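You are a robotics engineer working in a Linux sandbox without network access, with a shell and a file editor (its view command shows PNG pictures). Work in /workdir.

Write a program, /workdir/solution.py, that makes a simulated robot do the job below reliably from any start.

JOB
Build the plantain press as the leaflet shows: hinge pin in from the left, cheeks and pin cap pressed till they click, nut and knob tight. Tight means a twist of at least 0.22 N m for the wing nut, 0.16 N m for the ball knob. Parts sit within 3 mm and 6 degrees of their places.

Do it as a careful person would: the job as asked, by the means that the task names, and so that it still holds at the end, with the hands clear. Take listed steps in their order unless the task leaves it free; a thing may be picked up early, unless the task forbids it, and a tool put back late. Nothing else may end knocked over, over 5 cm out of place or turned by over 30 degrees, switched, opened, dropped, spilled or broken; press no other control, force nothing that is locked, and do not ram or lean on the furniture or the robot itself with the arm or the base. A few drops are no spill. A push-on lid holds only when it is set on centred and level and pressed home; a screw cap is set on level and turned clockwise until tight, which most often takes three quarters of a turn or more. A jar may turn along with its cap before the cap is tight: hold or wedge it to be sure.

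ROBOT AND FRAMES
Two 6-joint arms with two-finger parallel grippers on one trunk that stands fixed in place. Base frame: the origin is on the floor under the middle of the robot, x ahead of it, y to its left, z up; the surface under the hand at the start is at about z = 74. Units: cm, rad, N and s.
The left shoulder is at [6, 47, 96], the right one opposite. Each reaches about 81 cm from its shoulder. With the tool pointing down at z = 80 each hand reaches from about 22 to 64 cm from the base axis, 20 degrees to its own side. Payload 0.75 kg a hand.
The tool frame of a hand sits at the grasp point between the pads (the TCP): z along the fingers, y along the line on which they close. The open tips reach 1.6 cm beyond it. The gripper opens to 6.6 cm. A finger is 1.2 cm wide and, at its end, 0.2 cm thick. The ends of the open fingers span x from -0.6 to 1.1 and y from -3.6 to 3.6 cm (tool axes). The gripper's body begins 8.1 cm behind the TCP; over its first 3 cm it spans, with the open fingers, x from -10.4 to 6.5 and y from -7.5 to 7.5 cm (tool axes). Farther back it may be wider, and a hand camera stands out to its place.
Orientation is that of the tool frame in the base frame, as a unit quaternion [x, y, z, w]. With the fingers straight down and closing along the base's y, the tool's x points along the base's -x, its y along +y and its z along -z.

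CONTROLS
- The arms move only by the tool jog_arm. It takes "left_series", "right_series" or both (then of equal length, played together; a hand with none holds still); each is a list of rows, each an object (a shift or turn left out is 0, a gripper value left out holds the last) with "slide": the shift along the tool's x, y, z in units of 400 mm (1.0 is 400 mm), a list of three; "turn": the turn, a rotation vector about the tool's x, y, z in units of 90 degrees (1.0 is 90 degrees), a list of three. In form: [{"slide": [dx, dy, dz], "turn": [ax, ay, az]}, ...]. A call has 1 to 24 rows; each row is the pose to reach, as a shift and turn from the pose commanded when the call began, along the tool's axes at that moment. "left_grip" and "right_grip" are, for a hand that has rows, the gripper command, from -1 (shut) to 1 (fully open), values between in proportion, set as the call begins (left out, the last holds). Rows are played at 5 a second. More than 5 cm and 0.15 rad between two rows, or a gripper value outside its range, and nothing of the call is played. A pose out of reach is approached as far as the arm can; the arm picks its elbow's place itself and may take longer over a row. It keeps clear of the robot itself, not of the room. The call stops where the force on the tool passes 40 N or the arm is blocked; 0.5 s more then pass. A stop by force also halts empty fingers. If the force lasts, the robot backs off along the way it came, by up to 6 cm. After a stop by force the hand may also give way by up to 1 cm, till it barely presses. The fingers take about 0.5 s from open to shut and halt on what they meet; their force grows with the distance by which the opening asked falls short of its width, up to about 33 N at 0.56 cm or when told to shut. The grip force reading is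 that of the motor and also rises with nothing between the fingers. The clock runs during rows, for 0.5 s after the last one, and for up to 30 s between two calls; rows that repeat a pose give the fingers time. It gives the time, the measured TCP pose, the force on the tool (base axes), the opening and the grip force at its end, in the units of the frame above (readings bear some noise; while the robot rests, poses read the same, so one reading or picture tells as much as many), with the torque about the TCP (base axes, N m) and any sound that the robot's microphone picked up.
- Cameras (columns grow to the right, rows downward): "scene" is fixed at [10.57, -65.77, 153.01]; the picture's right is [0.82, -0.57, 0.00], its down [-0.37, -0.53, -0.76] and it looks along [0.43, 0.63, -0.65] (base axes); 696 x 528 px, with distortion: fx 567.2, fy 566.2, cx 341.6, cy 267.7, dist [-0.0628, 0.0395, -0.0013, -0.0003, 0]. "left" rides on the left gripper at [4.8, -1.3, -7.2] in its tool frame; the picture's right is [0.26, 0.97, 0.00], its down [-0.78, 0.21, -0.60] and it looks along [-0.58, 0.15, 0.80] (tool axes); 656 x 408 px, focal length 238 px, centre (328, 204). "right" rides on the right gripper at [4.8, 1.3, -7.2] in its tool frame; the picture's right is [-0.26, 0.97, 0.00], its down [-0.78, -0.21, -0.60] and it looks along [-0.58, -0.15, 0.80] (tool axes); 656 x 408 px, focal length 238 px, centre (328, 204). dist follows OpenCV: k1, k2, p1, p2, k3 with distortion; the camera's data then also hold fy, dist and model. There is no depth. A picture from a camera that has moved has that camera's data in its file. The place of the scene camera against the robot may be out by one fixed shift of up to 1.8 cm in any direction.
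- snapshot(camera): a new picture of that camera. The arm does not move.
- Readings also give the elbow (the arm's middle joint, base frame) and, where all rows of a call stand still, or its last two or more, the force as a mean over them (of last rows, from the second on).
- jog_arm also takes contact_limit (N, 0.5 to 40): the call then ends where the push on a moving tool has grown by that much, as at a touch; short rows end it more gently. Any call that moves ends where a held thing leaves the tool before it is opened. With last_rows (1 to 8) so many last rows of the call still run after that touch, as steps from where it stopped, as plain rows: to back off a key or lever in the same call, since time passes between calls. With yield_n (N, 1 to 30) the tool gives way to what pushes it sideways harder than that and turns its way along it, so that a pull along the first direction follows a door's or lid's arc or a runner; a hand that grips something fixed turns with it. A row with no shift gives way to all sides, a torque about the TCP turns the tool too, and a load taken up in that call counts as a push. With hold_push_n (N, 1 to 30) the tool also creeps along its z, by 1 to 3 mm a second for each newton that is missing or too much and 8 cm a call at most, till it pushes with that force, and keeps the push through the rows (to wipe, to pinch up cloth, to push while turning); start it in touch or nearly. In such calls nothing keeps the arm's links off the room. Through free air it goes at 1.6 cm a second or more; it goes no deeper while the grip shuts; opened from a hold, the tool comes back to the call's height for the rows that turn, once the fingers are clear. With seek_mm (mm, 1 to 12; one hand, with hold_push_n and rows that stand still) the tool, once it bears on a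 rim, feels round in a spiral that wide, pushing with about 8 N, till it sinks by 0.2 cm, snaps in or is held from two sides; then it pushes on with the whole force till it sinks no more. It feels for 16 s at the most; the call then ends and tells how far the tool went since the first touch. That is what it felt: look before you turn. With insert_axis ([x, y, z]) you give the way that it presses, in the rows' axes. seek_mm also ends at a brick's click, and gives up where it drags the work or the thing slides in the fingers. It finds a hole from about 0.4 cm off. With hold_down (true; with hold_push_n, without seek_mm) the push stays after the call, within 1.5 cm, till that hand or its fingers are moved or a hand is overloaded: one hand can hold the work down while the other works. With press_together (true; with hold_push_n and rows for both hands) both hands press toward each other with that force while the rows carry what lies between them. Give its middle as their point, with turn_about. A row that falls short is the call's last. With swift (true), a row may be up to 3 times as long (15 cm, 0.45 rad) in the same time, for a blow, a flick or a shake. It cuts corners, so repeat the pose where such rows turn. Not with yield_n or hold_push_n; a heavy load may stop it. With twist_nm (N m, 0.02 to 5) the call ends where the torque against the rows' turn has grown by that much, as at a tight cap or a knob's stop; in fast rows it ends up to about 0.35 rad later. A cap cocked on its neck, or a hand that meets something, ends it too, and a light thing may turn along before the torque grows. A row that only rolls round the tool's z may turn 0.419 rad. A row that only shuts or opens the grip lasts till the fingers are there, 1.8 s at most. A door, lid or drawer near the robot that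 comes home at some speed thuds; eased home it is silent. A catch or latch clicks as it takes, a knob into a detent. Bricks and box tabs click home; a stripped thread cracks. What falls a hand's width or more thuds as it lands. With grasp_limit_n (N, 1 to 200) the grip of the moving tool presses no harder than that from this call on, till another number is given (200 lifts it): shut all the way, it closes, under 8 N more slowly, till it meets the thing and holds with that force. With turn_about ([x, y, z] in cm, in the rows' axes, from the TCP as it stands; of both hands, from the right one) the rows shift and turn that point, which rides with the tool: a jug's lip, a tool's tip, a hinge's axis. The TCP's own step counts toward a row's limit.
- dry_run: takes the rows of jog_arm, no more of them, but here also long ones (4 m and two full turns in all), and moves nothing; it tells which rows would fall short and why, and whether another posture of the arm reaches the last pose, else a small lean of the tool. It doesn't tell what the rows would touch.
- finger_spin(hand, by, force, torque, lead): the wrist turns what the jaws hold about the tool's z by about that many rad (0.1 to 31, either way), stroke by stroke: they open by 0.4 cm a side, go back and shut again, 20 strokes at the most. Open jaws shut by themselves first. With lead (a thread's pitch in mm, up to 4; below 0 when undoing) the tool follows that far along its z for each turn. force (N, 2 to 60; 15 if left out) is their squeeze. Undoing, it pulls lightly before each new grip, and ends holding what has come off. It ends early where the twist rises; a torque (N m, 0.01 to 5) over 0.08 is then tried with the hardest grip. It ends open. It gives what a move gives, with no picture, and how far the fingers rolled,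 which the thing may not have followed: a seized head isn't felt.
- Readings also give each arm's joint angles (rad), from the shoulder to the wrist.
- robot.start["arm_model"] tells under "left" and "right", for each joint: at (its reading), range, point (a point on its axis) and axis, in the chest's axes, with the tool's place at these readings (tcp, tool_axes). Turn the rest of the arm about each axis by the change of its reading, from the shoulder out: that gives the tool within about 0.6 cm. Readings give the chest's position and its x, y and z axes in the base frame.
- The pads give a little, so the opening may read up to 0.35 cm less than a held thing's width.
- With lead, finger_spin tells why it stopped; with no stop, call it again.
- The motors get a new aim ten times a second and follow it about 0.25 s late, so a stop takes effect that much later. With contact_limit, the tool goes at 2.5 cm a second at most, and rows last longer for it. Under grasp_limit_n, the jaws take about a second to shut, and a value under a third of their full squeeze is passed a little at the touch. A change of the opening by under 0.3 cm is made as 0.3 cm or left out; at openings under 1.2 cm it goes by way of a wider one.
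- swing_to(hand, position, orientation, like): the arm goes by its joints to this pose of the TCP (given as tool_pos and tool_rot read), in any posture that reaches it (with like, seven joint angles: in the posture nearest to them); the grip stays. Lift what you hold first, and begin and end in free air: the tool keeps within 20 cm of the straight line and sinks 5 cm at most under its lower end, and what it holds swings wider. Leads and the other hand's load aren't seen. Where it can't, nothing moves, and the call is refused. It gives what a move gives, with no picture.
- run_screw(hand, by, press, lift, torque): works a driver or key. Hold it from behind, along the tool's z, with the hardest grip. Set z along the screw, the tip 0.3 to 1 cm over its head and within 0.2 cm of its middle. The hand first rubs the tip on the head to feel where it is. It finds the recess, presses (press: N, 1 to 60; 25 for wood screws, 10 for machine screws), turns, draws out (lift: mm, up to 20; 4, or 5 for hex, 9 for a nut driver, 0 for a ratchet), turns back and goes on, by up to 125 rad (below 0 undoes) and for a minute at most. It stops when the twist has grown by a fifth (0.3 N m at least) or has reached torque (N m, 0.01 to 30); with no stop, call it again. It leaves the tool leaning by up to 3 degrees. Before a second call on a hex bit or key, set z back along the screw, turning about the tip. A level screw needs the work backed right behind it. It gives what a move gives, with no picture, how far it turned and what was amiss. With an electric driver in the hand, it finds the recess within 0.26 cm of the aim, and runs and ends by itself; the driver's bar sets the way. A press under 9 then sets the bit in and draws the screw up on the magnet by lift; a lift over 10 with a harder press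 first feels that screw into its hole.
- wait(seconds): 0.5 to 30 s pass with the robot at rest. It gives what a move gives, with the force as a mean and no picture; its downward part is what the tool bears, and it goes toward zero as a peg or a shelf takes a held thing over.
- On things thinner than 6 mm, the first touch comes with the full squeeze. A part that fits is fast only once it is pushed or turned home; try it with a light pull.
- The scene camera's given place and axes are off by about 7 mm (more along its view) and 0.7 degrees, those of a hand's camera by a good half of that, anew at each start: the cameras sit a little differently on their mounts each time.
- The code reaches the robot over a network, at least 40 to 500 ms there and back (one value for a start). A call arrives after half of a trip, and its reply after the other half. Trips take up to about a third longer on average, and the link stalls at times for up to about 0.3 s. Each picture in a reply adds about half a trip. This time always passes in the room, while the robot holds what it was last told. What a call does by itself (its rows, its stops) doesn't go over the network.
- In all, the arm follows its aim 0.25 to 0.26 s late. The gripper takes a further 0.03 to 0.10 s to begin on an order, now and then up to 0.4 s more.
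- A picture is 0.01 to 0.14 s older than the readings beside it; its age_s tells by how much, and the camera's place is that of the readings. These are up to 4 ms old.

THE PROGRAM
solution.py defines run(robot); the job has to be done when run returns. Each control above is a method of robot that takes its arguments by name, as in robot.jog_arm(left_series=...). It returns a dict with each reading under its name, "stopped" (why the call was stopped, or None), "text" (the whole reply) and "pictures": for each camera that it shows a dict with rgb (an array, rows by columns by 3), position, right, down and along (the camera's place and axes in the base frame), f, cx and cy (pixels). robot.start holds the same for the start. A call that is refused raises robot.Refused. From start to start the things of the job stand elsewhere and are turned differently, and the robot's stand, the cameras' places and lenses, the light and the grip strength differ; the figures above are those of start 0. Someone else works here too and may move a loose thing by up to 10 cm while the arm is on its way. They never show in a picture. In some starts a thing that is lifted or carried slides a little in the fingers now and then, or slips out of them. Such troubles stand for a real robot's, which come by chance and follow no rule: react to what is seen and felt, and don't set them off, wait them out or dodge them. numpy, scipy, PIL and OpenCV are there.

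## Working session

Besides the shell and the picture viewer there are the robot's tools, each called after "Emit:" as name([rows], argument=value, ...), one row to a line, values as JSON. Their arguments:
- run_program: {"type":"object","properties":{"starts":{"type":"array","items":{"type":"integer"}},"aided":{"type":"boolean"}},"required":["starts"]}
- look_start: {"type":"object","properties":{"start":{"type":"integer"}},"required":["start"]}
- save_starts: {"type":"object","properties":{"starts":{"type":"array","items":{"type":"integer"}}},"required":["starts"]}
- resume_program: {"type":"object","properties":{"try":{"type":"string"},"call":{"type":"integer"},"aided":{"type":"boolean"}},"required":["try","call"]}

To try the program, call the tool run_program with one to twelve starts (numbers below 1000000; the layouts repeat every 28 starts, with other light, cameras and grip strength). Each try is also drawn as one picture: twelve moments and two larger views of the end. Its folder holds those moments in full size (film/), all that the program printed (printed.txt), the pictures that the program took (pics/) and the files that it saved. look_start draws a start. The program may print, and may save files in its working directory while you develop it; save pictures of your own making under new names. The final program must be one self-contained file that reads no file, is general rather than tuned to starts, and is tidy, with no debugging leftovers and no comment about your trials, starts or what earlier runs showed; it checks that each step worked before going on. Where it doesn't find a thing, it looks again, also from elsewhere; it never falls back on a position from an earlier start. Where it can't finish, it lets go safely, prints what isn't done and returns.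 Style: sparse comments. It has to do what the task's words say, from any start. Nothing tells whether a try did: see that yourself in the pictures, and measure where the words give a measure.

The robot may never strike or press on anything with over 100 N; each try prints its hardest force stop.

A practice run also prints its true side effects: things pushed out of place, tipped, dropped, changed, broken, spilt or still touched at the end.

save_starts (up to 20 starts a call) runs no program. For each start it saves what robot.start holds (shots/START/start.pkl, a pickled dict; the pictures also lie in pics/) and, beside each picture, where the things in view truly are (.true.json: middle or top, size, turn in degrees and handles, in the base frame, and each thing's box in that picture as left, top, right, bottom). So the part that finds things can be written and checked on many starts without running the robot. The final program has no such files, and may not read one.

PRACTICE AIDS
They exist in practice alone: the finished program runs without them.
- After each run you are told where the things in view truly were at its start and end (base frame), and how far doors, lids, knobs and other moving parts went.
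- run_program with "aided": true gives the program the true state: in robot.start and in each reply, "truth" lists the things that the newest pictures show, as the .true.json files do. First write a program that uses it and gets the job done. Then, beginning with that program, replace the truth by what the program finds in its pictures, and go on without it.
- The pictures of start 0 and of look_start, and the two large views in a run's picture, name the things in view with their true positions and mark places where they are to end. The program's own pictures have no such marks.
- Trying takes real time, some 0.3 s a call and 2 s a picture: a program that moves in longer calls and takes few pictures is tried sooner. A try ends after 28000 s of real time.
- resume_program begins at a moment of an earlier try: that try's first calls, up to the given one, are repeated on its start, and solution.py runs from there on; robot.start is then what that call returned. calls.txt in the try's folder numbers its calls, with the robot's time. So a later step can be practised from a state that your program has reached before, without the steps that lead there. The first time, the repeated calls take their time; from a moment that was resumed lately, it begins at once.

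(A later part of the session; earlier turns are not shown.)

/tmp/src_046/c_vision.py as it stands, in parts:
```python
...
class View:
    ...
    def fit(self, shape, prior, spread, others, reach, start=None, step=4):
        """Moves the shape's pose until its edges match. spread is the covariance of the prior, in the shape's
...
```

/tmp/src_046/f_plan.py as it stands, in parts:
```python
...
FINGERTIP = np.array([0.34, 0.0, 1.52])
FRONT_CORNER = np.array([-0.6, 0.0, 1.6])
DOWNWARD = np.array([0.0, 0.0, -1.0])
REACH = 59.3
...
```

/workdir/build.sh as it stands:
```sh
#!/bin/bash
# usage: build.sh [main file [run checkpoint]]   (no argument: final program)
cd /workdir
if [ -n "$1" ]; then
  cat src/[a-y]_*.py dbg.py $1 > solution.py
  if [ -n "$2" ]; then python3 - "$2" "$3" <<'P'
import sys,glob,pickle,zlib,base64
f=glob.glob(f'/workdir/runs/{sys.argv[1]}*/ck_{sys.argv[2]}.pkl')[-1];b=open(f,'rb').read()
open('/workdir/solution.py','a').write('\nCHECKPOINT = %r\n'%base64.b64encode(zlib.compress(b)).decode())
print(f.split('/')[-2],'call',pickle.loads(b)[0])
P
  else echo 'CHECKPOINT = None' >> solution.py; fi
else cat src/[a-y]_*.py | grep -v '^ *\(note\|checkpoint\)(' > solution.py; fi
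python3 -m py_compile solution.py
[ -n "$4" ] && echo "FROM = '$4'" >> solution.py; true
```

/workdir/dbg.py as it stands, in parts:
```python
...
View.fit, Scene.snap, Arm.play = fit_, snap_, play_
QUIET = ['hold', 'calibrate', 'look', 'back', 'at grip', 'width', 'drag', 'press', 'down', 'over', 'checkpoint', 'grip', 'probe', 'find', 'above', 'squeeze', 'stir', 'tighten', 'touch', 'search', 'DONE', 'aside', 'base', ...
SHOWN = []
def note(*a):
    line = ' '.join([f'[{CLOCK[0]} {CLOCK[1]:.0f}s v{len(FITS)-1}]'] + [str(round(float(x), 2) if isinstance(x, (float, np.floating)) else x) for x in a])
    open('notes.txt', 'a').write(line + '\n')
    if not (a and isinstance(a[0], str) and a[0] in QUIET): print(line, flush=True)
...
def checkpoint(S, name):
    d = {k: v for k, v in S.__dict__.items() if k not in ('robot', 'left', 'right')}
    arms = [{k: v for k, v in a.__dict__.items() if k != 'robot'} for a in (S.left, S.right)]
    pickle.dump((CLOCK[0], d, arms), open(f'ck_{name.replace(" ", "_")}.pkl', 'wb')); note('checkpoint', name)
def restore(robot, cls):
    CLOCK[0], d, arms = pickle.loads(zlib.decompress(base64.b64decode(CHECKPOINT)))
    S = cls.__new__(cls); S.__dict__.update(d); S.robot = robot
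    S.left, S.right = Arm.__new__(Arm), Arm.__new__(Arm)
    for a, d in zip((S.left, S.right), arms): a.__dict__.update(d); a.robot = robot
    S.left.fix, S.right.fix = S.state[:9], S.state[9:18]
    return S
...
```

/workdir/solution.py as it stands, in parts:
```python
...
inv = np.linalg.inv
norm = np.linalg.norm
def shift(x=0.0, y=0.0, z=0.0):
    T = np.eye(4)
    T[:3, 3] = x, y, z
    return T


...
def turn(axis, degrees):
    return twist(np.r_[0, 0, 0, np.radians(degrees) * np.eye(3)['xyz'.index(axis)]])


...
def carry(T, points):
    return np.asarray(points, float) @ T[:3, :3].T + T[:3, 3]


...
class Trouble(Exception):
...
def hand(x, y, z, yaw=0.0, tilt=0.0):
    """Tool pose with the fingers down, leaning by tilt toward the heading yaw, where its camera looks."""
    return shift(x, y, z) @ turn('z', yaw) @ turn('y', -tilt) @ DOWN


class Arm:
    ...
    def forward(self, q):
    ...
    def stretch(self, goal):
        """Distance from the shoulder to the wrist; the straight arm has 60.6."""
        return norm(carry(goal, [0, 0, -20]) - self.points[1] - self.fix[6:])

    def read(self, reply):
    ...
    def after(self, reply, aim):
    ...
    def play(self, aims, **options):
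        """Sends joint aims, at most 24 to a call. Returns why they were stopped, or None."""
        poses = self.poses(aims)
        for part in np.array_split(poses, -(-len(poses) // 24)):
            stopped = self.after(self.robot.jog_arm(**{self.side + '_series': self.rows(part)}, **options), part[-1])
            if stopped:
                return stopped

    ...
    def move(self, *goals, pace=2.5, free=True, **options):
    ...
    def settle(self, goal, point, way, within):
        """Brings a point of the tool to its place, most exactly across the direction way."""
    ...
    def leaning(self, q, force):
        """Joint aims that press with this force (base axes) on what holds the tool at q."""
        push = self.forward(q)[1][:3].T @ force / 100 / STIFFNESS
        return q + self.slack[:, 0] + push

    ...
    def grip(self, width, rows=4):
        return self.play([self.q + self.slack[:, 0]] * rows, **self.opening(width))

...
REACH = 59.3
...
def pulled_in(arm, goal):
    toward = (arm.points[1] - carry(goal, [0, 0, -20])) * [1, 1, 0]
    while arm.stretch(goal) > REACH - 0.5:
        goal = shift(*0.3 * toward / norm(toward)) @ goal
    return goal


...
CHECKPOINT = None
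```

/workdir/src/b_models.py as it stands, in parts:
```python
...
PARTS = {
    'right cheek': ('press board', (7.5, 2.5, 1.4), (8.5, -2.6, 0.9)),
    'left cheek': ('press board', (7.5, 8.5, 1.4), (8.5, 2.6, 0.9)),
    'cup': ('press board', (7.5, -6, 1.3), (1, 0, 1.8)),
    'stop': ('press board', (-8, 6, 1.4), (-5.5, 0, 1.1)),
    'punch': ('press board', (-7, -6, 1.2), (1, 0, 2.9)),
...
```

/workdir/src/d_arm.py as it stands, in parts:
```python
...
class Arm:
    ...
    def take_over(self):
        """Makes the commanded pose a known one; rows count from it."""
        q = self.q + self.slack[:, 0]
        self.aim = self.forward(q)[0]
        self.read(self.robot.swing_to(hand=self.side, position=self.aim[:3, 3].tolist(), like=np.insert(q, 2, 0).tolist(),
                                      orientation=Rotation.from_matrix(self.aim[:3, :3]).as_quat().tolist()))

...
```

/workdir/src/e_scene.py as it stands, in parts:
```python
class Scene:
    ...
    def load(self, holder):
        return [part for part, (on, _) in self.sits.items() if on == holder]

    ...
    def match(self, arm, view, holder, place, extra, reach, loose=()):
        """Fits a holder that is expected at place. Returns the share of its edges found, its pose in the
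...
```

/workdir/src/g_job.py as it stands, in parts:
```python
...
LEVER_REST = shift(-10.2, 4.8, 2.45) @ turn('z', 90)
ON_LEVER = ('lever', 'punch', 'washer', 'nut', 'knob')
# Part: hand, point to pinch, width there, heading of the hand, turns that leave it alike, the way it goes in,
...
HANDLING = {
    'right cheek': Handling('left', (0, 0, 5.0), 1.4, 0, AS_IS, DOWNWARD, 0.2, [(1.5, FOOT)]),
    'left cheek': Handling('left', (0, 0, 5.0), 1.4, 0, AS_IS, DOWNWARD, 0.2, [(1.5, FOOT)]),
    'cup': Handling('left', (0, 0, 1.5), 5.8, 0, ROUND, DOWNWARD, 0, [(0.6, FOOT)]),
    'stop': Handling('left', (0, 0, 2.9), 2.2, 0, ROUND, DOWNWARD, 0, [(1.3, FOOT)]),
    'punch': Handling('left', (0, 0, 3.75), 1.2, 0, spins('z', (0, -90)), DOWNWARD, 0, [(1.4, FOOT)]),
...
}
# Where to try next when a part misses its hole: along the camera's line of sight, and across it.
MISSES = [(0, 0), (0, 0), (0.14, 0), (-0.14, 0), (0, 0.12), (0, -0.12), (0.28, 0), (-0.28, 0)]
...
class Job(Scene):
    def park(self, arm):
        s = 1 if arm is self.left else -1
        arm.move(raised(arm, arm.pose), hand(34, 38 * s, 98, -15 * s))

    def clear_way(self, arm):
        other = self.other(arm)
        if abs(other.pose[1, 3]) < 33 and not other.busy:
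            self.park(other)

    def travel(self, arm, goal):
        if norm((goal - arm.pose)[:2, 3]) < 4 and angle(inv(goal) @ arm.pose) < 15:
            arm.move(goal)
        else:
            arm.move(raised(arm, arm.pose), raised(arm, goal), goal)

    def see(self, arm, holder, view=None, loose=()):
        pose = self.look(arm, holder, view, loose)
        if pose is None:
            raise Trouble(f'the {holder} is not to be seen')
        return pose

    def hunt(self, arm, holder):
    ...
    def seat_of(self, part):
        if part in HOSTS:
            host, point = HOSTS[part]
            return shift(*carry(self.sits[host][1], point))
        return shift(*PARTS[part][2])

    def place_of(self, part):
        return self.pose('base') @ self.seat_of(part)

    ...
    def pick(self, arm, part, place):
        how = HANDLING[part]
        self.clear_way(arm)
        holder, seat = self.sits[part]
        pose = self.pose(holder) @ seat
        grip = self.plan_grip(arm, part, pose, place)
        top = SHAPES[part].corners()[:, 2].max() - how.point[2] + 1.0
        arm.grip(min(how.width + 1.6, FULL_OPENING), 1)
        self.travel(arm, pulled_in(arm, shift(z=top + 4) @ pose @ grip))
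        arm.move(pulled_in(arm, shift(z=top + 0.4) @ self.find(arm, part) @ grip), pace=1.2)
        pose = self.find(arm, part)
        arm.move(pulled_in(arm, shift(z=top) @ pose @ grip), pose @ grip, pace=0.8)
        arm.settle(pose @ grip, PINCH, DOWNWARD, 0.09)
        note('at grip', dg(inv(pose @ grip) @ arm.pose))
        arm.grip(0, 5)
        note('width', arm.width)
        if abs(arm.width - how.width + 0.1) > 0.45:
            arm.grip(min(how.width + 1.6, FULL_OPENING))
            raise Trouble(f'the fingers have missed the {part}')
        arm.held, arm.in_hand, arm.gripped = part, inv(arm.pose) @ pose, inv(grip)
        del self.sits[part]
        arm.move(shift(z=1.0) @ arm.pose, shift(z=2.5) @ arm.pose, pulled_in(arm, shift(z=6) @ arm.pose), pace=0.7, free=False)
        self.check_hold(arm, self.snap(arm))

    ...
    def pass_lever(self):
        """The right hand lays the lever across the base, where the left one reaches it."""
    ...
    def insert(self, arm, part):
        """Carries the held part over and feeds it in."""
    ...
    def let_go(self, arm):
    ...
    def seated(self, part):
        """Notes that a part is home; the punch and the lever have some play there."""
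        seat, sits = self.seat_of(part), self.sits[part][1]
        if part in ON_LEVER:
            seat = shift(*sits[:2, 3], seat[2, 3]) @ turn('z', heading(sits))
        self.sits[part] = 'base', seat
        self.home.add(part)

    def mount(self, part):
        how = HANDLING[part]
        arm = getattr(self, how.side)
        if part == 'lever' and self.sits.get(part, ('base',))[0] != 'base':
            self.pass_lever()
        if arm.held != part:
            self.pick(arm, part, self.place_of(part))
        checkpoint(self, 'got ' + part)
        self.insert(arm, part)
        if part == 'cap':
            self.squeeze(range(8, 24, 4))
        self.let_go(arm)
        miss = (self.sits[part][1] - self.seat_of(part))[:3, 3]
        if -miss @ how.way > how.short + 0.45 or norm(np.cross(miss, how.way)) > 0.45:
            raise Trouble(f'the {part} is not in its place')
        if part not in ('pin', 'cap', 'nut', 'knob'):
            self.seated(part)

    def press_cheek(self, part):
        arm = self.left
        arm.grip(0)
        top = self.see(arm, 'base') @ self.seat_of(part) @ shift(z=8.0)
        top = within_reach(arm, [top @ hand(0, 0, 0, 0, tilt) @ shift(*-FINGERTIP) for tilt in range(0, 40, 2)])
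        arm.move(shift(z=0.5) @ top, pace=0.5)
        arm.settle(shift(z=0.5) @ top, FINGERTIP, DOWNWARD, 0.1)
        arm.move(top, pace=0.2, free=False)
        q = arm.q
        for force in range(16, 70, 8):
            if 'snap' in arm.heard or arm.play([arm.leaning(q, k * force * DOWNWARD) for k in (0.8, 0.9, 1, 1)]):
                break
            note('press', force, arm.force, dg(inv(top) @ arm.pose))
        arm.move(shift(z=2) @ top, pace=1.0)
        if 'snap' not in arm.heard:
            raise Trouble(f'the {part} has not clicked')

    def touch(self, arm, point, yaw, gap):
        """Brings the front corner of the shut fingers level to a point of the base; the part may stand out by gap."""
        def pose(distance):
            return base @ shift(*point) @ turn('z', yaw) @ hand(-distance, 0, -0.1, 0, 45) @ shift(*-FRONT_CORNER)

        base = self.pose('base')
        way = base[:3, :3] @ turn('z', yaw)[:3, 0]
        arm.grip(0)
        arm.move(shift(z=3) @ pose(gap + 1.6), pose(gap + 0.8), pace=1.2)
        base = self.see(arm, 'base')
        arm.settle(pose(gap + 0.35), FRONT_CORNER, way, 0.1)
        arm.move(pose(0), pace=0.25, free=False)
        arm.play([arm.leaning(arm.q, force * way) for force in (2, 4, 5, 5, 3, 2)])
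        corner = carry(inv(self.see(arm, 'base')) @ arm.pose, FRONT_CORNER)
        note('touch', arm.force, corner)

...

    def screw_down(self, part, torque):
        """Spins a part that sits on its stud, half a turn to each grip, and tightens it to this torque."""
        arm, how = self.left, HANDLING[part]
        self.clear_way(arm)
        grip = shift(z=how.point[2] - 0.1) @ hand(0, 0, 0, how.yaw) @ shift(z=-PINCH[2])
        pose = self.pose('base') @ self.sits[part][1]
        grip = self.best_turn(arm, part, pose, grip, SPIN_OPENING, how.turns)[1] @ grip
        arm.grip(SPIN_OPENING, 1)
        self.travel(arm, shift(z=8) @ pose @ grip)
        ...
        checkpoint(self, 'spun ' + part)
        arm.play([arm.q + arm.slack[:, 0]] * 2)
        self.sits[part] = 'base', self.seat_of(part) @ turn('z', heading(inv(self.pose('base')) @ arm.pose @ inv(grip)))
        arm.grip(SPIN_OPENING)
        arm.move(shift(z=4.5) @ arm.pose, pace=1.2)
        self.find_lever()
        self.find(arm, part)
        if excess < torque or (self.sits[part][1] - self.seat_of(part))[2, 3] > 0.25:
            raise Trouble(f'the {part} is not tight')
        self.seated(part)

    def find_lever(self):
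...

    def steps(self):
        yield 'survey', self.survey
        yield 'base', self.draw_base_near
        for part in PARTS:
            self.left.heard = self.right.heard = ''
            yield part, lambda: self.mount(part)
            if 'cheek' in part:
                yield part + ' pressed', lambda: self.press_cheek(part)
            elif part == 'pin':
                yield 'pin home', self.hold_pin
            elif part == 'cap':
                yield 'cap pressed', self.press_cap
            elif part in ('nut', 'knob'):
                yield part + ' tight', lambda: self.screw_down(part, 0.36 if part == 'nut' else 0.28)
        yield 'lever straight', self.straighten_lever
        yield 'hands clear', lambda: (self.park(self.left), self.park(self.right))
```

View /workdir/v/b.png

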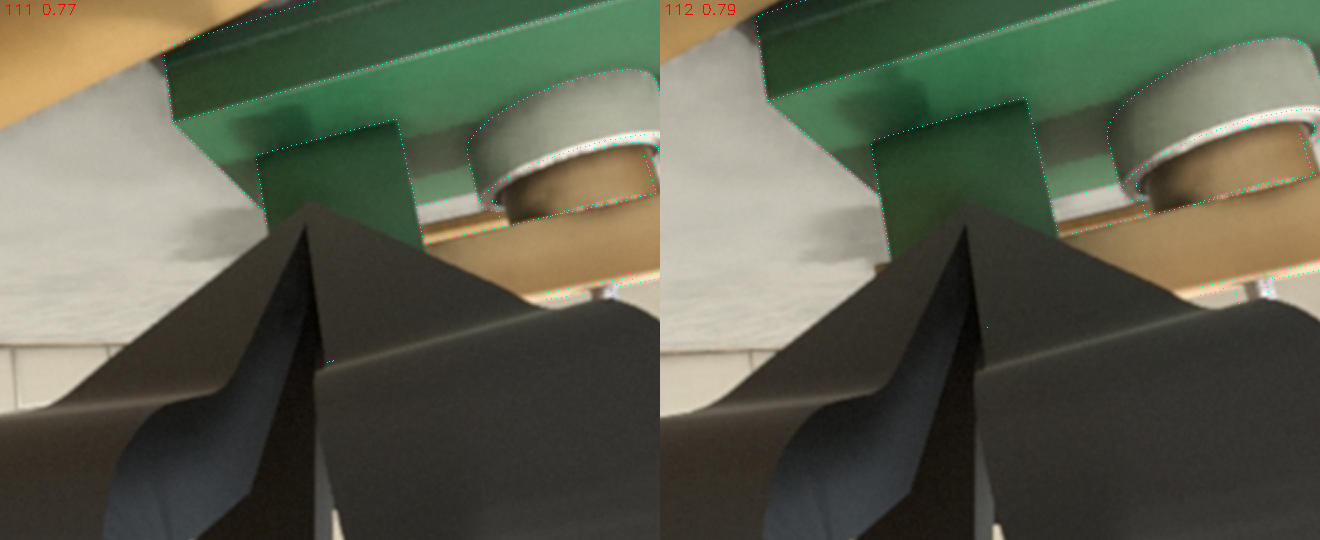

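View /workdir/v/c.png

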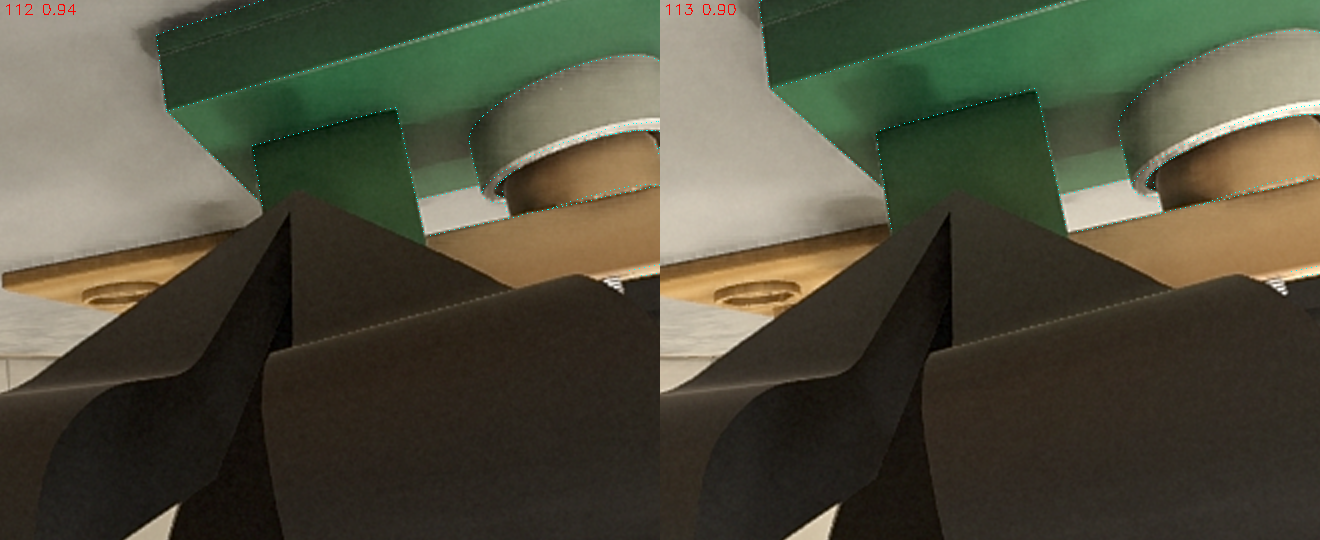

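```bash
cd /workdir && grep -h "touch\|squeeze\|snap" runs/03[4-7]*/printed.txt runs/03[4-7]*/notes.txt runs/048*/notes.txt 2>/dev/null | cut -c1-160 | head -90; python3 - <<'P'
import json,glob
f=sorted(glob.glob('/workdir/shots/0/pics/*right*.true.json')+glob.glob('/workdir/shots/0/pics/*scene*.true.json'))
for g in f:
    d=json.load(open(g))
    for t in (d if isinstance(d,list) else d.get('things',d)):
        if 'cap' in str(t.get('name','')) or 'pin' in str(t.get('name','')): print(g[-25:],t)
P
```

```text
[373 664s v30] ROBOT jog_arm ['heard: snap']
[319 568s v15] touch [ 1.2  1.4 -2. ] [8.44 4.44 6.84]
[353 628s v27] touch [ 4.9  2.6 -1.7] [ 8.19 -5.23  6.9 ]
[358 636s v27] ROBOT jog_arm ['heard: snap']
[356 632s v-1] ROBOT jog_arm ['heard: snap', 'stopped in row 1 (left hand): the arm was blocked (hand on something outside)']
[357 633s v-1] ROBOT jog_arm ['heard: snap']
[373 664s v30] ROBOT jog_arm ['heard: snap']
[319 568s v15] touch [ 1.2  1.4 -2. ] [8.44 4.44 6.84]
[353 628s v27] touch [ 4.9  2.6 -1.7] [ 8.19 -5.23  6.9 ]
[358 636s v27] ROBOT jog_arm ['heard: snap']
[356 632s v-1] ROBOT jog_arm ['heard: snap', 'stopped in row 1 (left hand): the arm was blocked (hand on something outside)']
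[357 633s v-1] ROBOT jog_arm ['heard: snap']
[76 146s v27] ROBOT jog_arm ['heard: snap']
[110 209s v37] ROBOT jog_arm ['heard: snap']
[322 615s v100] touch [ 4.4 -0.3 -1.7] [8.4  4.39 6.86]
[356 675s v111] touch [-0.5  0.4 -0.7] [ 7.85 -4.81  6.85]
[357 679s v111] squeeze 14 [ 0.   -0.07  0.3 ] [-0.5   0.54  0.13]
[358 681s v111] squeeze 18 [-0.06 -0.05  0.27] [-0.82  0.48 -0.17]
[359 684s v111] squeeze 22 [-0.29 -0.29  0.22] [-0.29  0.24  0.27]
[360 687s v111] squeeze 26 [-0.44 -0.28  0.21] [-0.56  0.75  0.55]
[76 124s v25] ROBOT jog_arm ['heard: snap']
[112 184s v36] ROBOT jog_arm ['heard: snap']
[319 525s v102] touch [-0.8  1.5 -0.9] [8.57 4.45 6.87]
[350 572s v113] touch [ 0.9  0.7 -1.8] [ 8.06 -5.22  6.85]
[351 575s v113] ROBOT jog_arm ['heard: snap']
[351 575s v113] squeeze 14 [0.19 0.01 0.24] [-0.07  0.16  0.09]
[75 146s v26] ROBOT jog_arm ['heard: snap']
[114 217s v36] ROBOT jog_arm ['heard: snap']
[327 619s v100] touch [-0.9  1.3 -1.3] [8.29 4.43 6.76]
[360 677s v111] touch [-0.2 -1.3  0.2] [ 8.02 -5.23  6.83]
[361 681s v111] squeeze 14 [0.13 0.01 0.16] [ 0.05 -0.02  0.03]
[362 683s v111] ROBOT jog_arm ['heard: snap']
[362 683s v111] squeeze 18 [0.1  0.07 0.09] [0.02 0.13 0.14]
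[75 143s v25] ROBOT jog_arm ['heard: snap']
[112 210s v35] ROBOT jog_arm ['heard: snap']
[315 590s v97] touch [-1.5  2.7 -1. ] [8.38 4.45 6.87]
[346 648s v108] touch [-2.6 -2.5  0.1] [ 7.86 -4.83  7.02]
[347 651s v108] squeeze 14 [ 0.28 -0.07  0.24] [-0.33  0.61  0.42]
[348 654s v108] squeeze 18 [-0.37 -0.65  0.22] [-2.33  2.06  0.52]
[349 656s v108] squeeze 22 [-0.52 -0.76  0.2 ] [-2.37  2.1   0.56]
[350 659s v108] squeeze 26 [-0.39 -0.73  0.29] [-2.37  2.02  0.53]
[351 662s v108] squeeze 30 [-0.39 -0.74  0.17] [-2.38  2.1   0.6 ]
/pics/000_right.true.json {'name': 'hinge pin', 'centre': [51.8, 38.9, 76.8], 'size': [1.8, 1.8, 9.2], 'yaw': 1.0, 'tilt': 90, 'foot_top_z': [75.8, 77.8]}
/pics/000_right.true.json {'name': 'pin cap', 'centre': [41.3, -1.9, 76.2], 'size': [2.0, 2.0, 1.8], 'yaw': -2.0, 'tilt': 90, 'foot_top_z': [75.2, 77.2], 'box': [391, 146, 405, 161]}
/pics/000_scene.true.json {'name': 'hinge pin', 'centre': [51.8, 38.9, 76.8], 'size': [1.8, 1.8, 9.2], 'yaw': 1.0, 'tilt': 90, 'foot_top_z': [75.8, 77.8], 'box': [230, 203, 248, 225]}
/pics/000_scene.true.json {'name': 'pin cap', 'centre': [41.3, -1.9, 76.2], 'size': [2.0, 2.0, 1.8], 'yaw': -2.0, 'tilt': 90, 'foot_top_z': [75.2, 77.2], 'box': [280, 335, 294, 348]}
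```

```bash
cd /workdir && python3 - <<'P'
import re
s=open('src/g_job.py').read()
a=s.index('    def touch(self');b=s.index('    def screw_down')
s=s[:a]+'''    def off_hinge(self, arm):
        """Where the hand's pushing point is, from the middle of the face that it is to push."""
        how = PUSHING[arm.side]
        return carry(inv(self.pose('base')) @ arm.pose, how.point) - how.face

    def touch(self, arm):
        """Lays the fingers against the pin's head or the cap."""
        def pose(distance):
            return base @ shift(*how.face) @ turn('z', how.yaw) @ hand(-distance, 0, 0, 0, how.tilt) @ shift(*-how.point)

        how, base = PUSHING[arm.side], self.pose('base')
        way = base[:3, :3] @ turn('z', how.yaw)[:3, 0]
        arm.grip(how.width)
        self.travel(arm, shift(z=4) @ pose(2.0))
        arm.move(pose(1.4), pace=1.0)
        base = self.see(arm, 'base')
        arm.settle(pose(0.8), how.point, way, 0.1)
        arm.move(pose(0), pace=0.25, free=False)
        arm.play([arm.leaning(arm.q, force * way) for force in (2, 4, 5, 5, 3, 2)])
        arm.busy = True
        self.see(arm, 'base')
        note('touch', arm.side, arm.force, self.off_hinge(arm))

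    def back_off(self, arm):
        if arm.busy:
            away = np.sign(PUSHING[arm.side].face[1]) * self.pose('base')[:3, 1]
            arm.busy = False
            arm.move(shift(*1.8 * away) @ arm.pose, shift(*2.2 * away) @ shift(z=4) @ arm.pose, pace=1.0, free=False)

    def squeeze(self, force):
        """The hands push toward each other along the hinge, for a moment."""
        way = self.pose('base')[:3, 1]
        pulse = np.maximum(force - np.array([30, 20, 10, 0, 0, 10, 20, 30, 40]), 2)
        poses = {arm: [arm.forward(arm.leaning(arm.q, f * s * way))[0] for f in pulse]
                 for arm, s in ((self.left, -1), (self.right, 1))}
        reply = self.robot.jog_arm(**{arm.side + '_series': arm.rows(rows) for arm, rows in poses.items()})
        for arm, rows in poses.items():
            arm.after(reply, rows[-1])
        note('squeeze', force, self.off_hinge(self.left), self.off_hinge(self.right))

    def hold_pin(self):
        self.touch(self.left)
        self.seated('pin')

    def press_cap(self):
        """One hand bears on the pin's head, the other on the cap."""
        for force in (18, 22, 25, 28, 31, 34, 36, 36):
            if 'snap' in self.right.heard:
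                break
            for arm in (self.left, self.right):
                if not arm.busy or norm(self.off_hinge(arm)) > 0.6:
                    self.back_off(arm)
                    self.touch(arm)
            self.squeeze(force)
        self.back_off(self.right)
        self.back_off(self.left)
        if 'snap' not in self.right.heard:
            raise Trouble('the cap has not clicked')
        self.seated('cap')

'''+s[b:]
s=s.replace('''        if part == 'cap':
            self.squeeze(range(8, 24, 4))
''','''        for force in (8, 12, 16, 20):
            if part == 'cap' and 'snap' not in arm.heard:
                self.squeeze(force)
''')
s=s.replace('''# Where to try next''','''# Hand: the face on the hinge's axis that it pushes, and its heading, lean, opening and pushing point for that.
Pushing = namedtuple('Pushing', 'face yaw tilt width point')
PUSHING = {'left': Pushing((8.5, 4.5, 6.9), -90, 45, 0, np.array([-0.6, 0, 1.6])),
           'right': Pushing((8.5, -5.5, 7.0), 90, 20, 0.6, np.array([-0.85, 0, -0.4]))}
# Where to try next''')
open('src/g_job.py','w').write(s)
s=open('src/f_plan.py').read().replace("FRONT_CORNER = np.array([-0.6, 0.0, 1.6])\n","");open('src/f_plan.py','w').write(s)
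s=open('dbg.py').read().replace("'squeeze', 'stir', 'tighten', 'touch', ","'stir', 'tighten', ");open('dbg.py','w').write(s)
P
cat > m5.py <<'E'
def main(robot):
    if CHECKPOINT: S=restore(robot,Job);skip=FROM
    else: S=Job(robot);skip=None
    for name,step in S.steps():
        if name==skip: skip=None
        if skip: continue
        step();checkpoint(S,name);note('DONE',name)
        if name==globals().get('UNTIL'): break
E
./build.sh m5.py 049_start12 cap 'cap pressed'; echo "UNTIL='cap pressed'" >> solution.py; grep -h "search\|base \[" runs/04[89]*/notes.txt | cut -c1-100 | head -70
```

```text
049_start12 call 352
[16 24s v4] search lever board 0.99
[19 32s v5] search press board 0.96
[21 34s v6] search base 0.65
[23 38s v7] search base 1.0
[23 38s v7] base [55.4   8.7  -3.48]
[42 81s v16] base [37.22  7.45  0.52]
[16 20s v4] search lever board 0.98
[19 26s v5] search press board 0.93
[21 28s v6] search base 0.86
[21 28s v6] base [53.63  9.84 -8.26]
[40 67s v15] base [38.09  7.21 -9.18]
[17 27s v4] search lever board 0.95
[20 34s v5] search press board 0.93
[22 36s v6] search base 1.0
[22 36s v6] base [52.94  9.08  3.66]
[41 79s v15] base [36.85  6.32 -0.02]
[16 25s v4] search lever board 0.96
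[19 32s v5] search press board 0.97
[21 34s v6] search base 0.95
[21 34s v6] base [53.53 10.42 -2.43]
[38 71s v14] base [37.    9.37 -5.23]
[211 401s v66] search base 0
[16 20s v4] search lever board 0.95
[19 26s v5] search press board 0.95
[21 28s v6] search base 1.0
[21 28s v6] base [54.91 11.76  4.07]
[40 67s v15] base [36.73  8.42  0.85]
[218 368s v66] search base 0
[18 22s v5] search lever board 0.98
[21 28s v6] search press board 0.91
[23 29s v7] search base 0.95
[23 29s v7] base [52.69 11.04 11.07]
[40 60s v15] base [37.01  9.9   8.07]
[16 22s v4] search lever board 0.95
[19 28s v5] search press board 0.92
[21 30s v6] search base 0.53
[23 34s v7] search base 1.0
[23 34s v7] base [52.23  9.24 -8.68]
[42 76s v16] base [37.6   6.84 -8.34]
[17 28s v4] search lever board 0.97
[20 35s v5] search press board 0.86
[22 37s v6] search base 0.98
[22 37s v6] base [59.23 10.79 -5.35]
[45 92s v17] base [37.71  6.39 -3.42]
[16 19s v4] search lever board 0.94
[19 25s v5] search press board 0.93
[21 26s v6] search base 1.0
[21 26s v6] base [56.22 12.34 -3.64]
[42 68s v16] base [37.29  7.13 -5.6 ]
[221 351s v68] search base 0
[16 21s v4] search lever board 0.99
[19 28s v5] search press board 0.85
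[21 30s v6] search base 0.98
[21 30s v6] base [55.27  7.49  0.01]
[40 70s v15] base [36.13  6.57 -0.78]
[18 23s v5] search lever board 0.96
[21 30s v6] search press board 0.93
[23 32s v7] search base 1.0
[23 32s v7] base [57.77 11.39  3.63]
[44 76s v17] base [37.    8.33  0.27]
[17 27s v4] search lever board 0.98
[20 34s v5] search press board 0.89
[22 36s v6] search base 1.0
[22 36s v6] base [56.16 10.05  3.66]
[41 77s v15] base [37.06  8.98  0.82]
```

Emit:
resume_program(try="049_start12", call=352)

```text
start 12: the program ran to its end; ended at 656 s after 14 calls; force stops 0; side effects: none; picture: runs/050_start12/film.png
truly, at the start (base frame, cm): press base middle [52.2, 8.7, 75.2], turned -98.0 degrees; lever stop middle [42.0, 42.7, 77.7], turned -100.0 degrees; cup mould middle [55.1, 28.1, 76.6], turned -100.0 degrees; punch middle [40.9, 30.7, 78.8], turned -100.0 degrees; press lever middle [56.7, -21.1, 78.1], turned -88.0 degrees; hinge pin middle [48.8, 38.3, 76.8], turned -10.0 degrees; thick washer middle [48.7, -12.8, 76.3], turned -88.0 degrees; hinge cheek middle [57.7, 42.4, 79.4], turned -100.0 degrees; hinge cheek middle [56.6, 36.5, 79.4], turned -100.0 degrees; pin cap middle [48.5, -6.3, 76.2], turned 2.0 degrees; wing nut middle [56.5, -7.6, 76.3], turned -88.0 degrees; ball knob middle [64.1, -8.8, 77.7], turned -88.0 degrees; press board middle [48.8, 35.4, 75.4], turned -100.0 degrees; lever board middle [56.7, -13.6, 75.4], turned -88.0 degrees
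truly, at the end (base frame, cm): press base middle [37.4, 6.6, 75.2], turned -99.0 degrees; lever stop middle [32.0, 7.5, 77.5], turned -131.0 degrees; cup mould middle [38.5, 6.4, 77.1], turned -99.0 degrees; punch middle [38.4, 6.4, 80.5], turned -98.0 degrees; press lever middle [36.3, 6.7, 81.8], turned -99.0 degrees; hinge pin middle [45.8, 5.3, 80.9], turned -9.0 degrees; thick washer middle [48.7, -12.9, 76.3], turned -88.0 degrees; hinge cheek middle [46.2, 7.9, 79.0], turned -99.0 degrees; hinge cheek middle [45.4, 2.8, 79.0], turned -99.0 degrees; pin cap middle [45.1, 1.0, 80.9], turned -9.0 degrees; wing nut middle [56.5, -7.6, 76.3], turned -88.0 degrees; ball knob middle [64.0, -8.8, 77.7], turned -88.0 degrees; lever board middle [56.7, -13.6, 75.4], turned -88.0 degrees; press board middle [48.7, 35.4, 75.4], turned -100.0 degrees; press leaflet middle [83.4, -19.7, 87.3], turned -90.0 degrees
[363 647s v1] touch right [-4.4 -6.2 -0.8] [-0.16  0.07 -0.1 ]
[364 650s v1] squeeze 18 [0.22 0.03 0.28] [-0.16  0.22 -0.01]
```

```bash
cd /workdir && cat runs/050_start12/notes.txt | cut -c1-150; ./build.sh m5.py 049_start11 cap 'cap pressed'; echo "UNTIL='cap pressed'" >> solution.py
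```

```text
[356 636s v0] look base 0.78
[363 647s v1] look base 0.83
[363 647s v1] touch right [-4.4 -6.2 -0.8] [-0.16  0.07 -0.1 ]
[364 650s v1] DONE ROBOT jog_arm ['heard: snap']
[364 650s v1] squeeze 18 [0.22 0.03 0.28] [-0.16  0.22 -0.01]
[366 656s v1] checkpoint cap pressed
[366 656s v1] DONE cap pressed
049_start11 call 359
```

Emit:
resume_program(try="049_start11", call=359)

```text
start 11: the program ran to its end; ended at 574 s after 4 calls; force stops 0; side effects: press pin is still touched; picture: runs/051_start11/film.png
truly, at the start (base frame, cm): press base middle [52.1, 11.1, 75.2], turned -82.0 degrees; lever stop middle [46.2, 40.7, 77.7], turned -90.0 degrees; cup mould middle [61.7, 28.7, 76.6], turned -90.0 degrees; punch middle [47.2, 28.7, 78.8], turned -90.0 degrees; press lever middle [53.3, -18.3, 78.1], turned -92.0 degrees; hinge pin middle [53.6, 37.6, 76.8], turned 0.0 degrees; thick washer middle [46.0, -9.5, 76.3], turned -92.0 degrees; hinge cheek middle [61.7, 43.2, 79.4], turned -90.0 degrees; hinge cheek middle [61.7, 37.2, 79.4], turned -90.0 degrees; pin cap middle [46.2, -3.0, 76.2], turned -2.0 degrees; wing nut middle [54.1, -4.8, 76.3], turned -92.0 degrees; ball knob middle [61.6, -6.6, 77.7], turned -92.0 degrees; lever board middle [53.9, -10.8, 75.4], turned -92.0 degrees; press board middle [54.2, 34.7, 75.4], turned -90.0 degrees
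truly, at the end (base frame, cm): press base middle [37.0, 9.8, 75.2], turned -82.0 degrees; lever stop middle [31.5, 9.1, 77.5], turned -142.0 degrees; cup mould middle [38.0, 9.9, 77.1], turned -103.0 degrees; punch middle [37.9, 10.0, 80.5], turned -173.0 degrees; press lever middle [35.8, 9.8, 81.8], turned -83.0 degrees; hinge pin middle [45.4, 11.0, 80.9], turned -172.0 degrees; thick washer middle [46.0, -9.5, 76.3], turned -92.0 degrees; hinge cheek middle [45.0, 13.6, 79.0], turned -82.0 degrees; hinge cheek middle [45.7, 8.4, 79.0], turned -83.0 degrees; pin cap middle [46.0, 6.4, 80.9], turned -172.0 degrees; wing nut middle [54.1, -4.8, 76.3], turned -92.0 degrees; ball knob middle [61.6, -6.6, 77.7], turned -92.0 degrees; lever board middle [53.9, -10.8, 75.4], turned -92.0 degrees; press board middle [54.1, 34.7, 75.4], turned -90.0 degrees; press leaflet middle [80.3, -8.3, 87.3], turned -89.0 degrees
[363 574s v0] FAIL File "solution.py", line 550, in settle self.move(goal, pace=0.5) File "solution.py", line 519, in move aims, q, way = self.path(goals, pace) File "solution.py", line 505, in path raise Trouble(f'the {self.side} hand cannot reach {start[:3, 3].round()}') <run_path>.Trouble: the right hand cannot reach [46.  4. 80.]
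```

```bash
cd /workdir && python3 - <<'P'
s=open('src/g_job.py').read()
s=s.replace('''            return base @ shift(*how.face) @ turn('z', how.yaw) @ hand(-distance, 0, 0, 0, how.tilt) @ shift(*-how.point)
''','''            bearing = turn('z', how.yaw) @ hand(-distance, 0, 0, 0, how.tilt) @ shift(*-how.point)
            return base @ shift(*how.face) @ turn('y', -lean) @ bearing
''')
s=s.replace('''        arm.grip(how.width)
        self.travel(arm, shift(z=4) @ pose(2.0))
''','''        for lean in range(0, 40, 5):
            if arm.stretch(pose(0)) < REACH - 2:
                break
        arm.grip(how.width)
        self.travel(arm, pulled_in(arm, shift(z=4) @ pose(2.0)))
''')
open('src/g_job.py','w').write(s)
P
./build.sh m5.py 049_start11 cap 'cap pressed'; echo "UNTIL='cap pressed'" >> solution.py
```

```text
049_start11 call 359
```

Emit:
resume_program(try="049_start11", call=359)

```text
start 11: the program ran to its end; ended at 585 s after 11 calls; force stops 0; side effects: none; picture: runs/052_start11/film.png
truly, at the start (base frame, cm): press base middle [52.1, 11.1, 75.2], turned -82.0 degrees; lever stop middle [46.2, 40.7, 77.7], turned -90.0 degrees; cup mould middle [61.7, 28.7, 76.6], turned -90.0 degrees; punch middle [47.2, 28.7, 78.8], turned -90.0 degrees; press lever middle [53.3, -18.3, 78.1], turned -92.0 degrees; hinge pin middle [53.6, 37.6, 76.8], turned 0.0 degrees; thick washer middle [46.0, -9.5, 76.3], turned -92.0 degrees; hinge cheek middle [61.7, 43.2, 79.4], turned -90.0 degrees; hinge cheek middle [61.7, 37.2, 79.4], turned -90.0 degrees; pin cap middle [46.2, -3.0, 76.2], turned -2.0 degrees; wing nut middle [54.1, -4.8, 76.3], turned -92.0 degrees; ball knob middle [61.6, -6.6, 77.7], turned -92.0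 degrees; lever board middle [53.9, -10.8, 75.4], turned -92.0 degrees; press board middle [54.2, 34.7, 75.4], turned -90.0 degrees
truly, at the end (base frame, cm): press base middle [37.0, 9.8, 75.2], turned -82.0 degrees; lever stop middle [31.5, 9.1, 77.5], turned -142.0 degrees; cup mould middle [38.0, 9.9, 77.1], turned -103.0 degrees; punch middle [37.9, 10.0, 80.5], turned -173.0 degrees; press lever middle [35.8, 9.8, 81.8], turned -83.0 degrees; thick washer middle [46.0, -9.5, 76.3], turned -92.0 degrees; hinge cheek middle [45.0, 13.5, 79.0], turned -82.0 degrees; hinge cheek middle [45.7, 8.4, 79.0], turned -83.0 degrees; pin cap middle [45.9, 6.6, 80.9], turned -172.0 degrees; wing nut middle [54.1, -4.8, 76.3], turned -92.0 degrees; ball knob middle [61.6, -6.6, 77.7], turned -92.0 degrees; lever board middle [53.9, -10.8, 75.4], turned -92.0 degrees; press board middle [54.1, 34.7, 75.4], turned -90.0 degrees; press leaflet middle [80.3, -8.3, 87.3], turned -89.0 degrees
[367 577s v1] touch right [-3.5 -5.2 -0.4] [-0.12  0.11 -0.05]
[368 580s v1] squeeze 18 [ 0.28 -0.05  0.21] [-0.06  0.18  0.09]
```

```bash
cd /workdir && python3 - <<'P'
import re,glob,numpy as np
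np.set_printoptions(precision=2,suppress=True,linewidth=170)
for f in sorted(glob.glob('runs/04[89]*/notes.txt')):
    part=None;last=None
    for l in open(f):
        t=l.split('] ',1)[1].strip()
        m=re.match(r'grip (\D+) (\d+)',t)
        if m: part=m[1];last=np.zeros(6);n=0
        if t.startswith('hold'):
            v=np.array(re.findall(r'\[([^\]]*)\]',t)[0].split(),float);n+=1
            if n<=3 and (np.abs(v-last)[[0,2]].max()>0.25 or abs(v-last)[4]>5): print(f[5:16],part,n,t.split()[1],v,last[[0,2,4]])
            last=v
P
```

```text
048_start3/ cup 2 0.73 [-0.02  0.02  0.28  0.43  0.35 -0.39] [0.04 0.01 0.44]
049_start10 knob 1 0.99 [ 0.26  0.    0.17 -0.78 -1.45  0.33] [0. 0. 0.]
049_start5/ pin 1 0.75 [-0.06  0.02 -0.02 -0.93  8.99 -1.98] [0. 0. 0.]
049_start5/ pin 2 0.92 [-0.02  0.01  0.   -0.16  0.36 -0.45] [-0.06 -0.02  8.99]
049_start8/ pin 1 0.88 [ 0.07  0.01  0.4   0.11 -0.16  0.32] [0. 0. 0.]
049_start9/ nut 1 0.49 [-0.09 -0.02 -0.07 -0.32  9.75  0.21] [0. 0. 0.]
049_start9/ nut 2 0.75 [-0.19 -0.01 -0.13 -0.41 -0.99 -0.05] [-0.09 -0.07  9.75]
049_start9/ knob 1 0.91 [-0.08 -0.   -0.32  0.26 -1.25 -0.15] [0. 0. 0.]
```

```bash
cd /workdir && python3 - <<'P'
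s=open('src/g_job.py').read()
a=s.index('    def mount(self');b=s.index('    def press_cheek')
s=s[:a]+'''    def in_place(self, part):
        holder, pose = self.sits.get(part, (None, None))
        if holder != 'base':
            return False
        how, miss = HANDLING[part], (pose - self.seat_of(part))[:3, 3]
        return -miss @ how.way < how.short + 0.45 and norm(np.cross(miss, how.way)) < 0.45

    def clicked(self):
        return 'snap' in self.left.heard + self.right.heard

    def mount(self, part):
        arm = getattr(self, HANDLING[part].side)
        if part == 'lever' and not arm.held and (self.right.held or self.sits[part][0] != 'base'):
            self.pass_lever()
        if part == 'cap' and not self.left.busy:
            self.touch(self.left)
            self.seated('pin')
        self.pick(arm, part, self.place_of(part))
        checkpoint(self, 'got ' + part)
        self.insert(arm, part)
        for force in (8, 12, 16):
            if part == 'cap' and not self.clicked():
                self.squeeze(force)
        self.let_go(arm)
        if not self.in_place(part):
            raise Trouble(f'the {part} is not in its place')

'''+s[b:]
s=s.replace("if 'snap' in arm.heard or arm.play","if self.clicked() or arm.play").replace("if 'snap' not in arm.heard:","if not self.clicked():")
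s=s.replace("if 'snap' in self.right.heard:","if self.clicked():").replace("if 'snap' not in self.right.heard:","if not self.clicked():")
s=s.replace('''    def hold_pin(self):
        self.touch(self.left)
        self.seated('pin')

''','')
s=s.replace("        self.seated('cap')\n","").replace('''            raise Trouble(f'the {part} is not tight')
        self.seated(part)
''','''            raise Trouble(f'the {part} is not tight')
''')
s=s.replace('''        how = HANDLING[part]
        self.clear_way(arm)
        holder, seat''','''        if arm.held == part:
            return
        how, self.left.heard, self.right.heard = HANDLING[part], '', ''
        self.clear_way(arm)
        holder, seat''')
a=s.index('    def steps(self')
s=s[:a]+'''    def fit(self, part):
        if not self.in_place(part):
            self.mount(part)
            checkpoint(self, 'in ' + part)
        if 'cheek' in part:
            self.press_cheek(part)
        elif part == 'cap':
            self.press_cap()
        elif part in TORQUES:
            self.screw_down(part, TORQUES[part])
        if part != 'pin':
            self.seated(part)

    def withdraw(self):
        for arm in (self.right, self.left):
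            self.back_off(arm)
            self.park(arm)

    def regroup(self, part):
        """After a mishap, both hands draw back and look afresh."""
        for arm in (self.left, self.right):
            arm.take_over()
        self.withdraw()
        if 'base' in self.found:
            self.hunt(self.right, 'lever board')
            self.park(self.right)
            self.hunt(self.left, 'press board')
            self.hunt(self.left, 'base')

    def persist(self, step, part=None):
        for attempt in range(4):
            try:
                if attempt:
                    self.regroup(part)
                step(*[part] if part else [])
                return True
            except (Trouble, self.robot.Refused) as trouble:
                print(f'Trouble: {trouble}')
                note('TROUBLE', trouble)
                checkpoint(self, f'trouble {part} {attempt}')
        return False

    def steps(self):
        return ([('finding the things', self.survey, None), ('drawing the base near', self.draw_base_near, None)]
                + [(part, self.fit, part) for part in PARTS]
                + [('straightening the lever', self.straighten_lever, None), ('clearing the hands', self.withdraw, None)])
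'''
s=s.replace("ON_LEVER = (","TORQUES = {'nut': 0.36, 'knob': 0.28}\nON_LEVER = (")
open('src/g_job.py','w').write(s)
s=open('dbg.py').read().replace("QUIET = [","QUIET = ['squeeze', 'touch', 'TROUBLE', ")
open('dbg.py','w').write(s)
P
cat > m5.py <<'E'
def main(robot):
    if CHECKPOINT: S=restore(robot,Job);skip=FROM
    else: S=Job(robot);skip=None
    if globals().get('REGROUP'): S.regroup(skip if skip in PARTS else None)
    for name,step,part in S.steps():
        if name==skip: skip=None
        if skip: continue
        if not S.persist(step,part): note('GAVE UP',name);break
        checkpoint(S,name);note('DONE',name)
        if name==globals().get('UNTIL'): break
E
./build.sh m5.py
```

```text
(no output)
```

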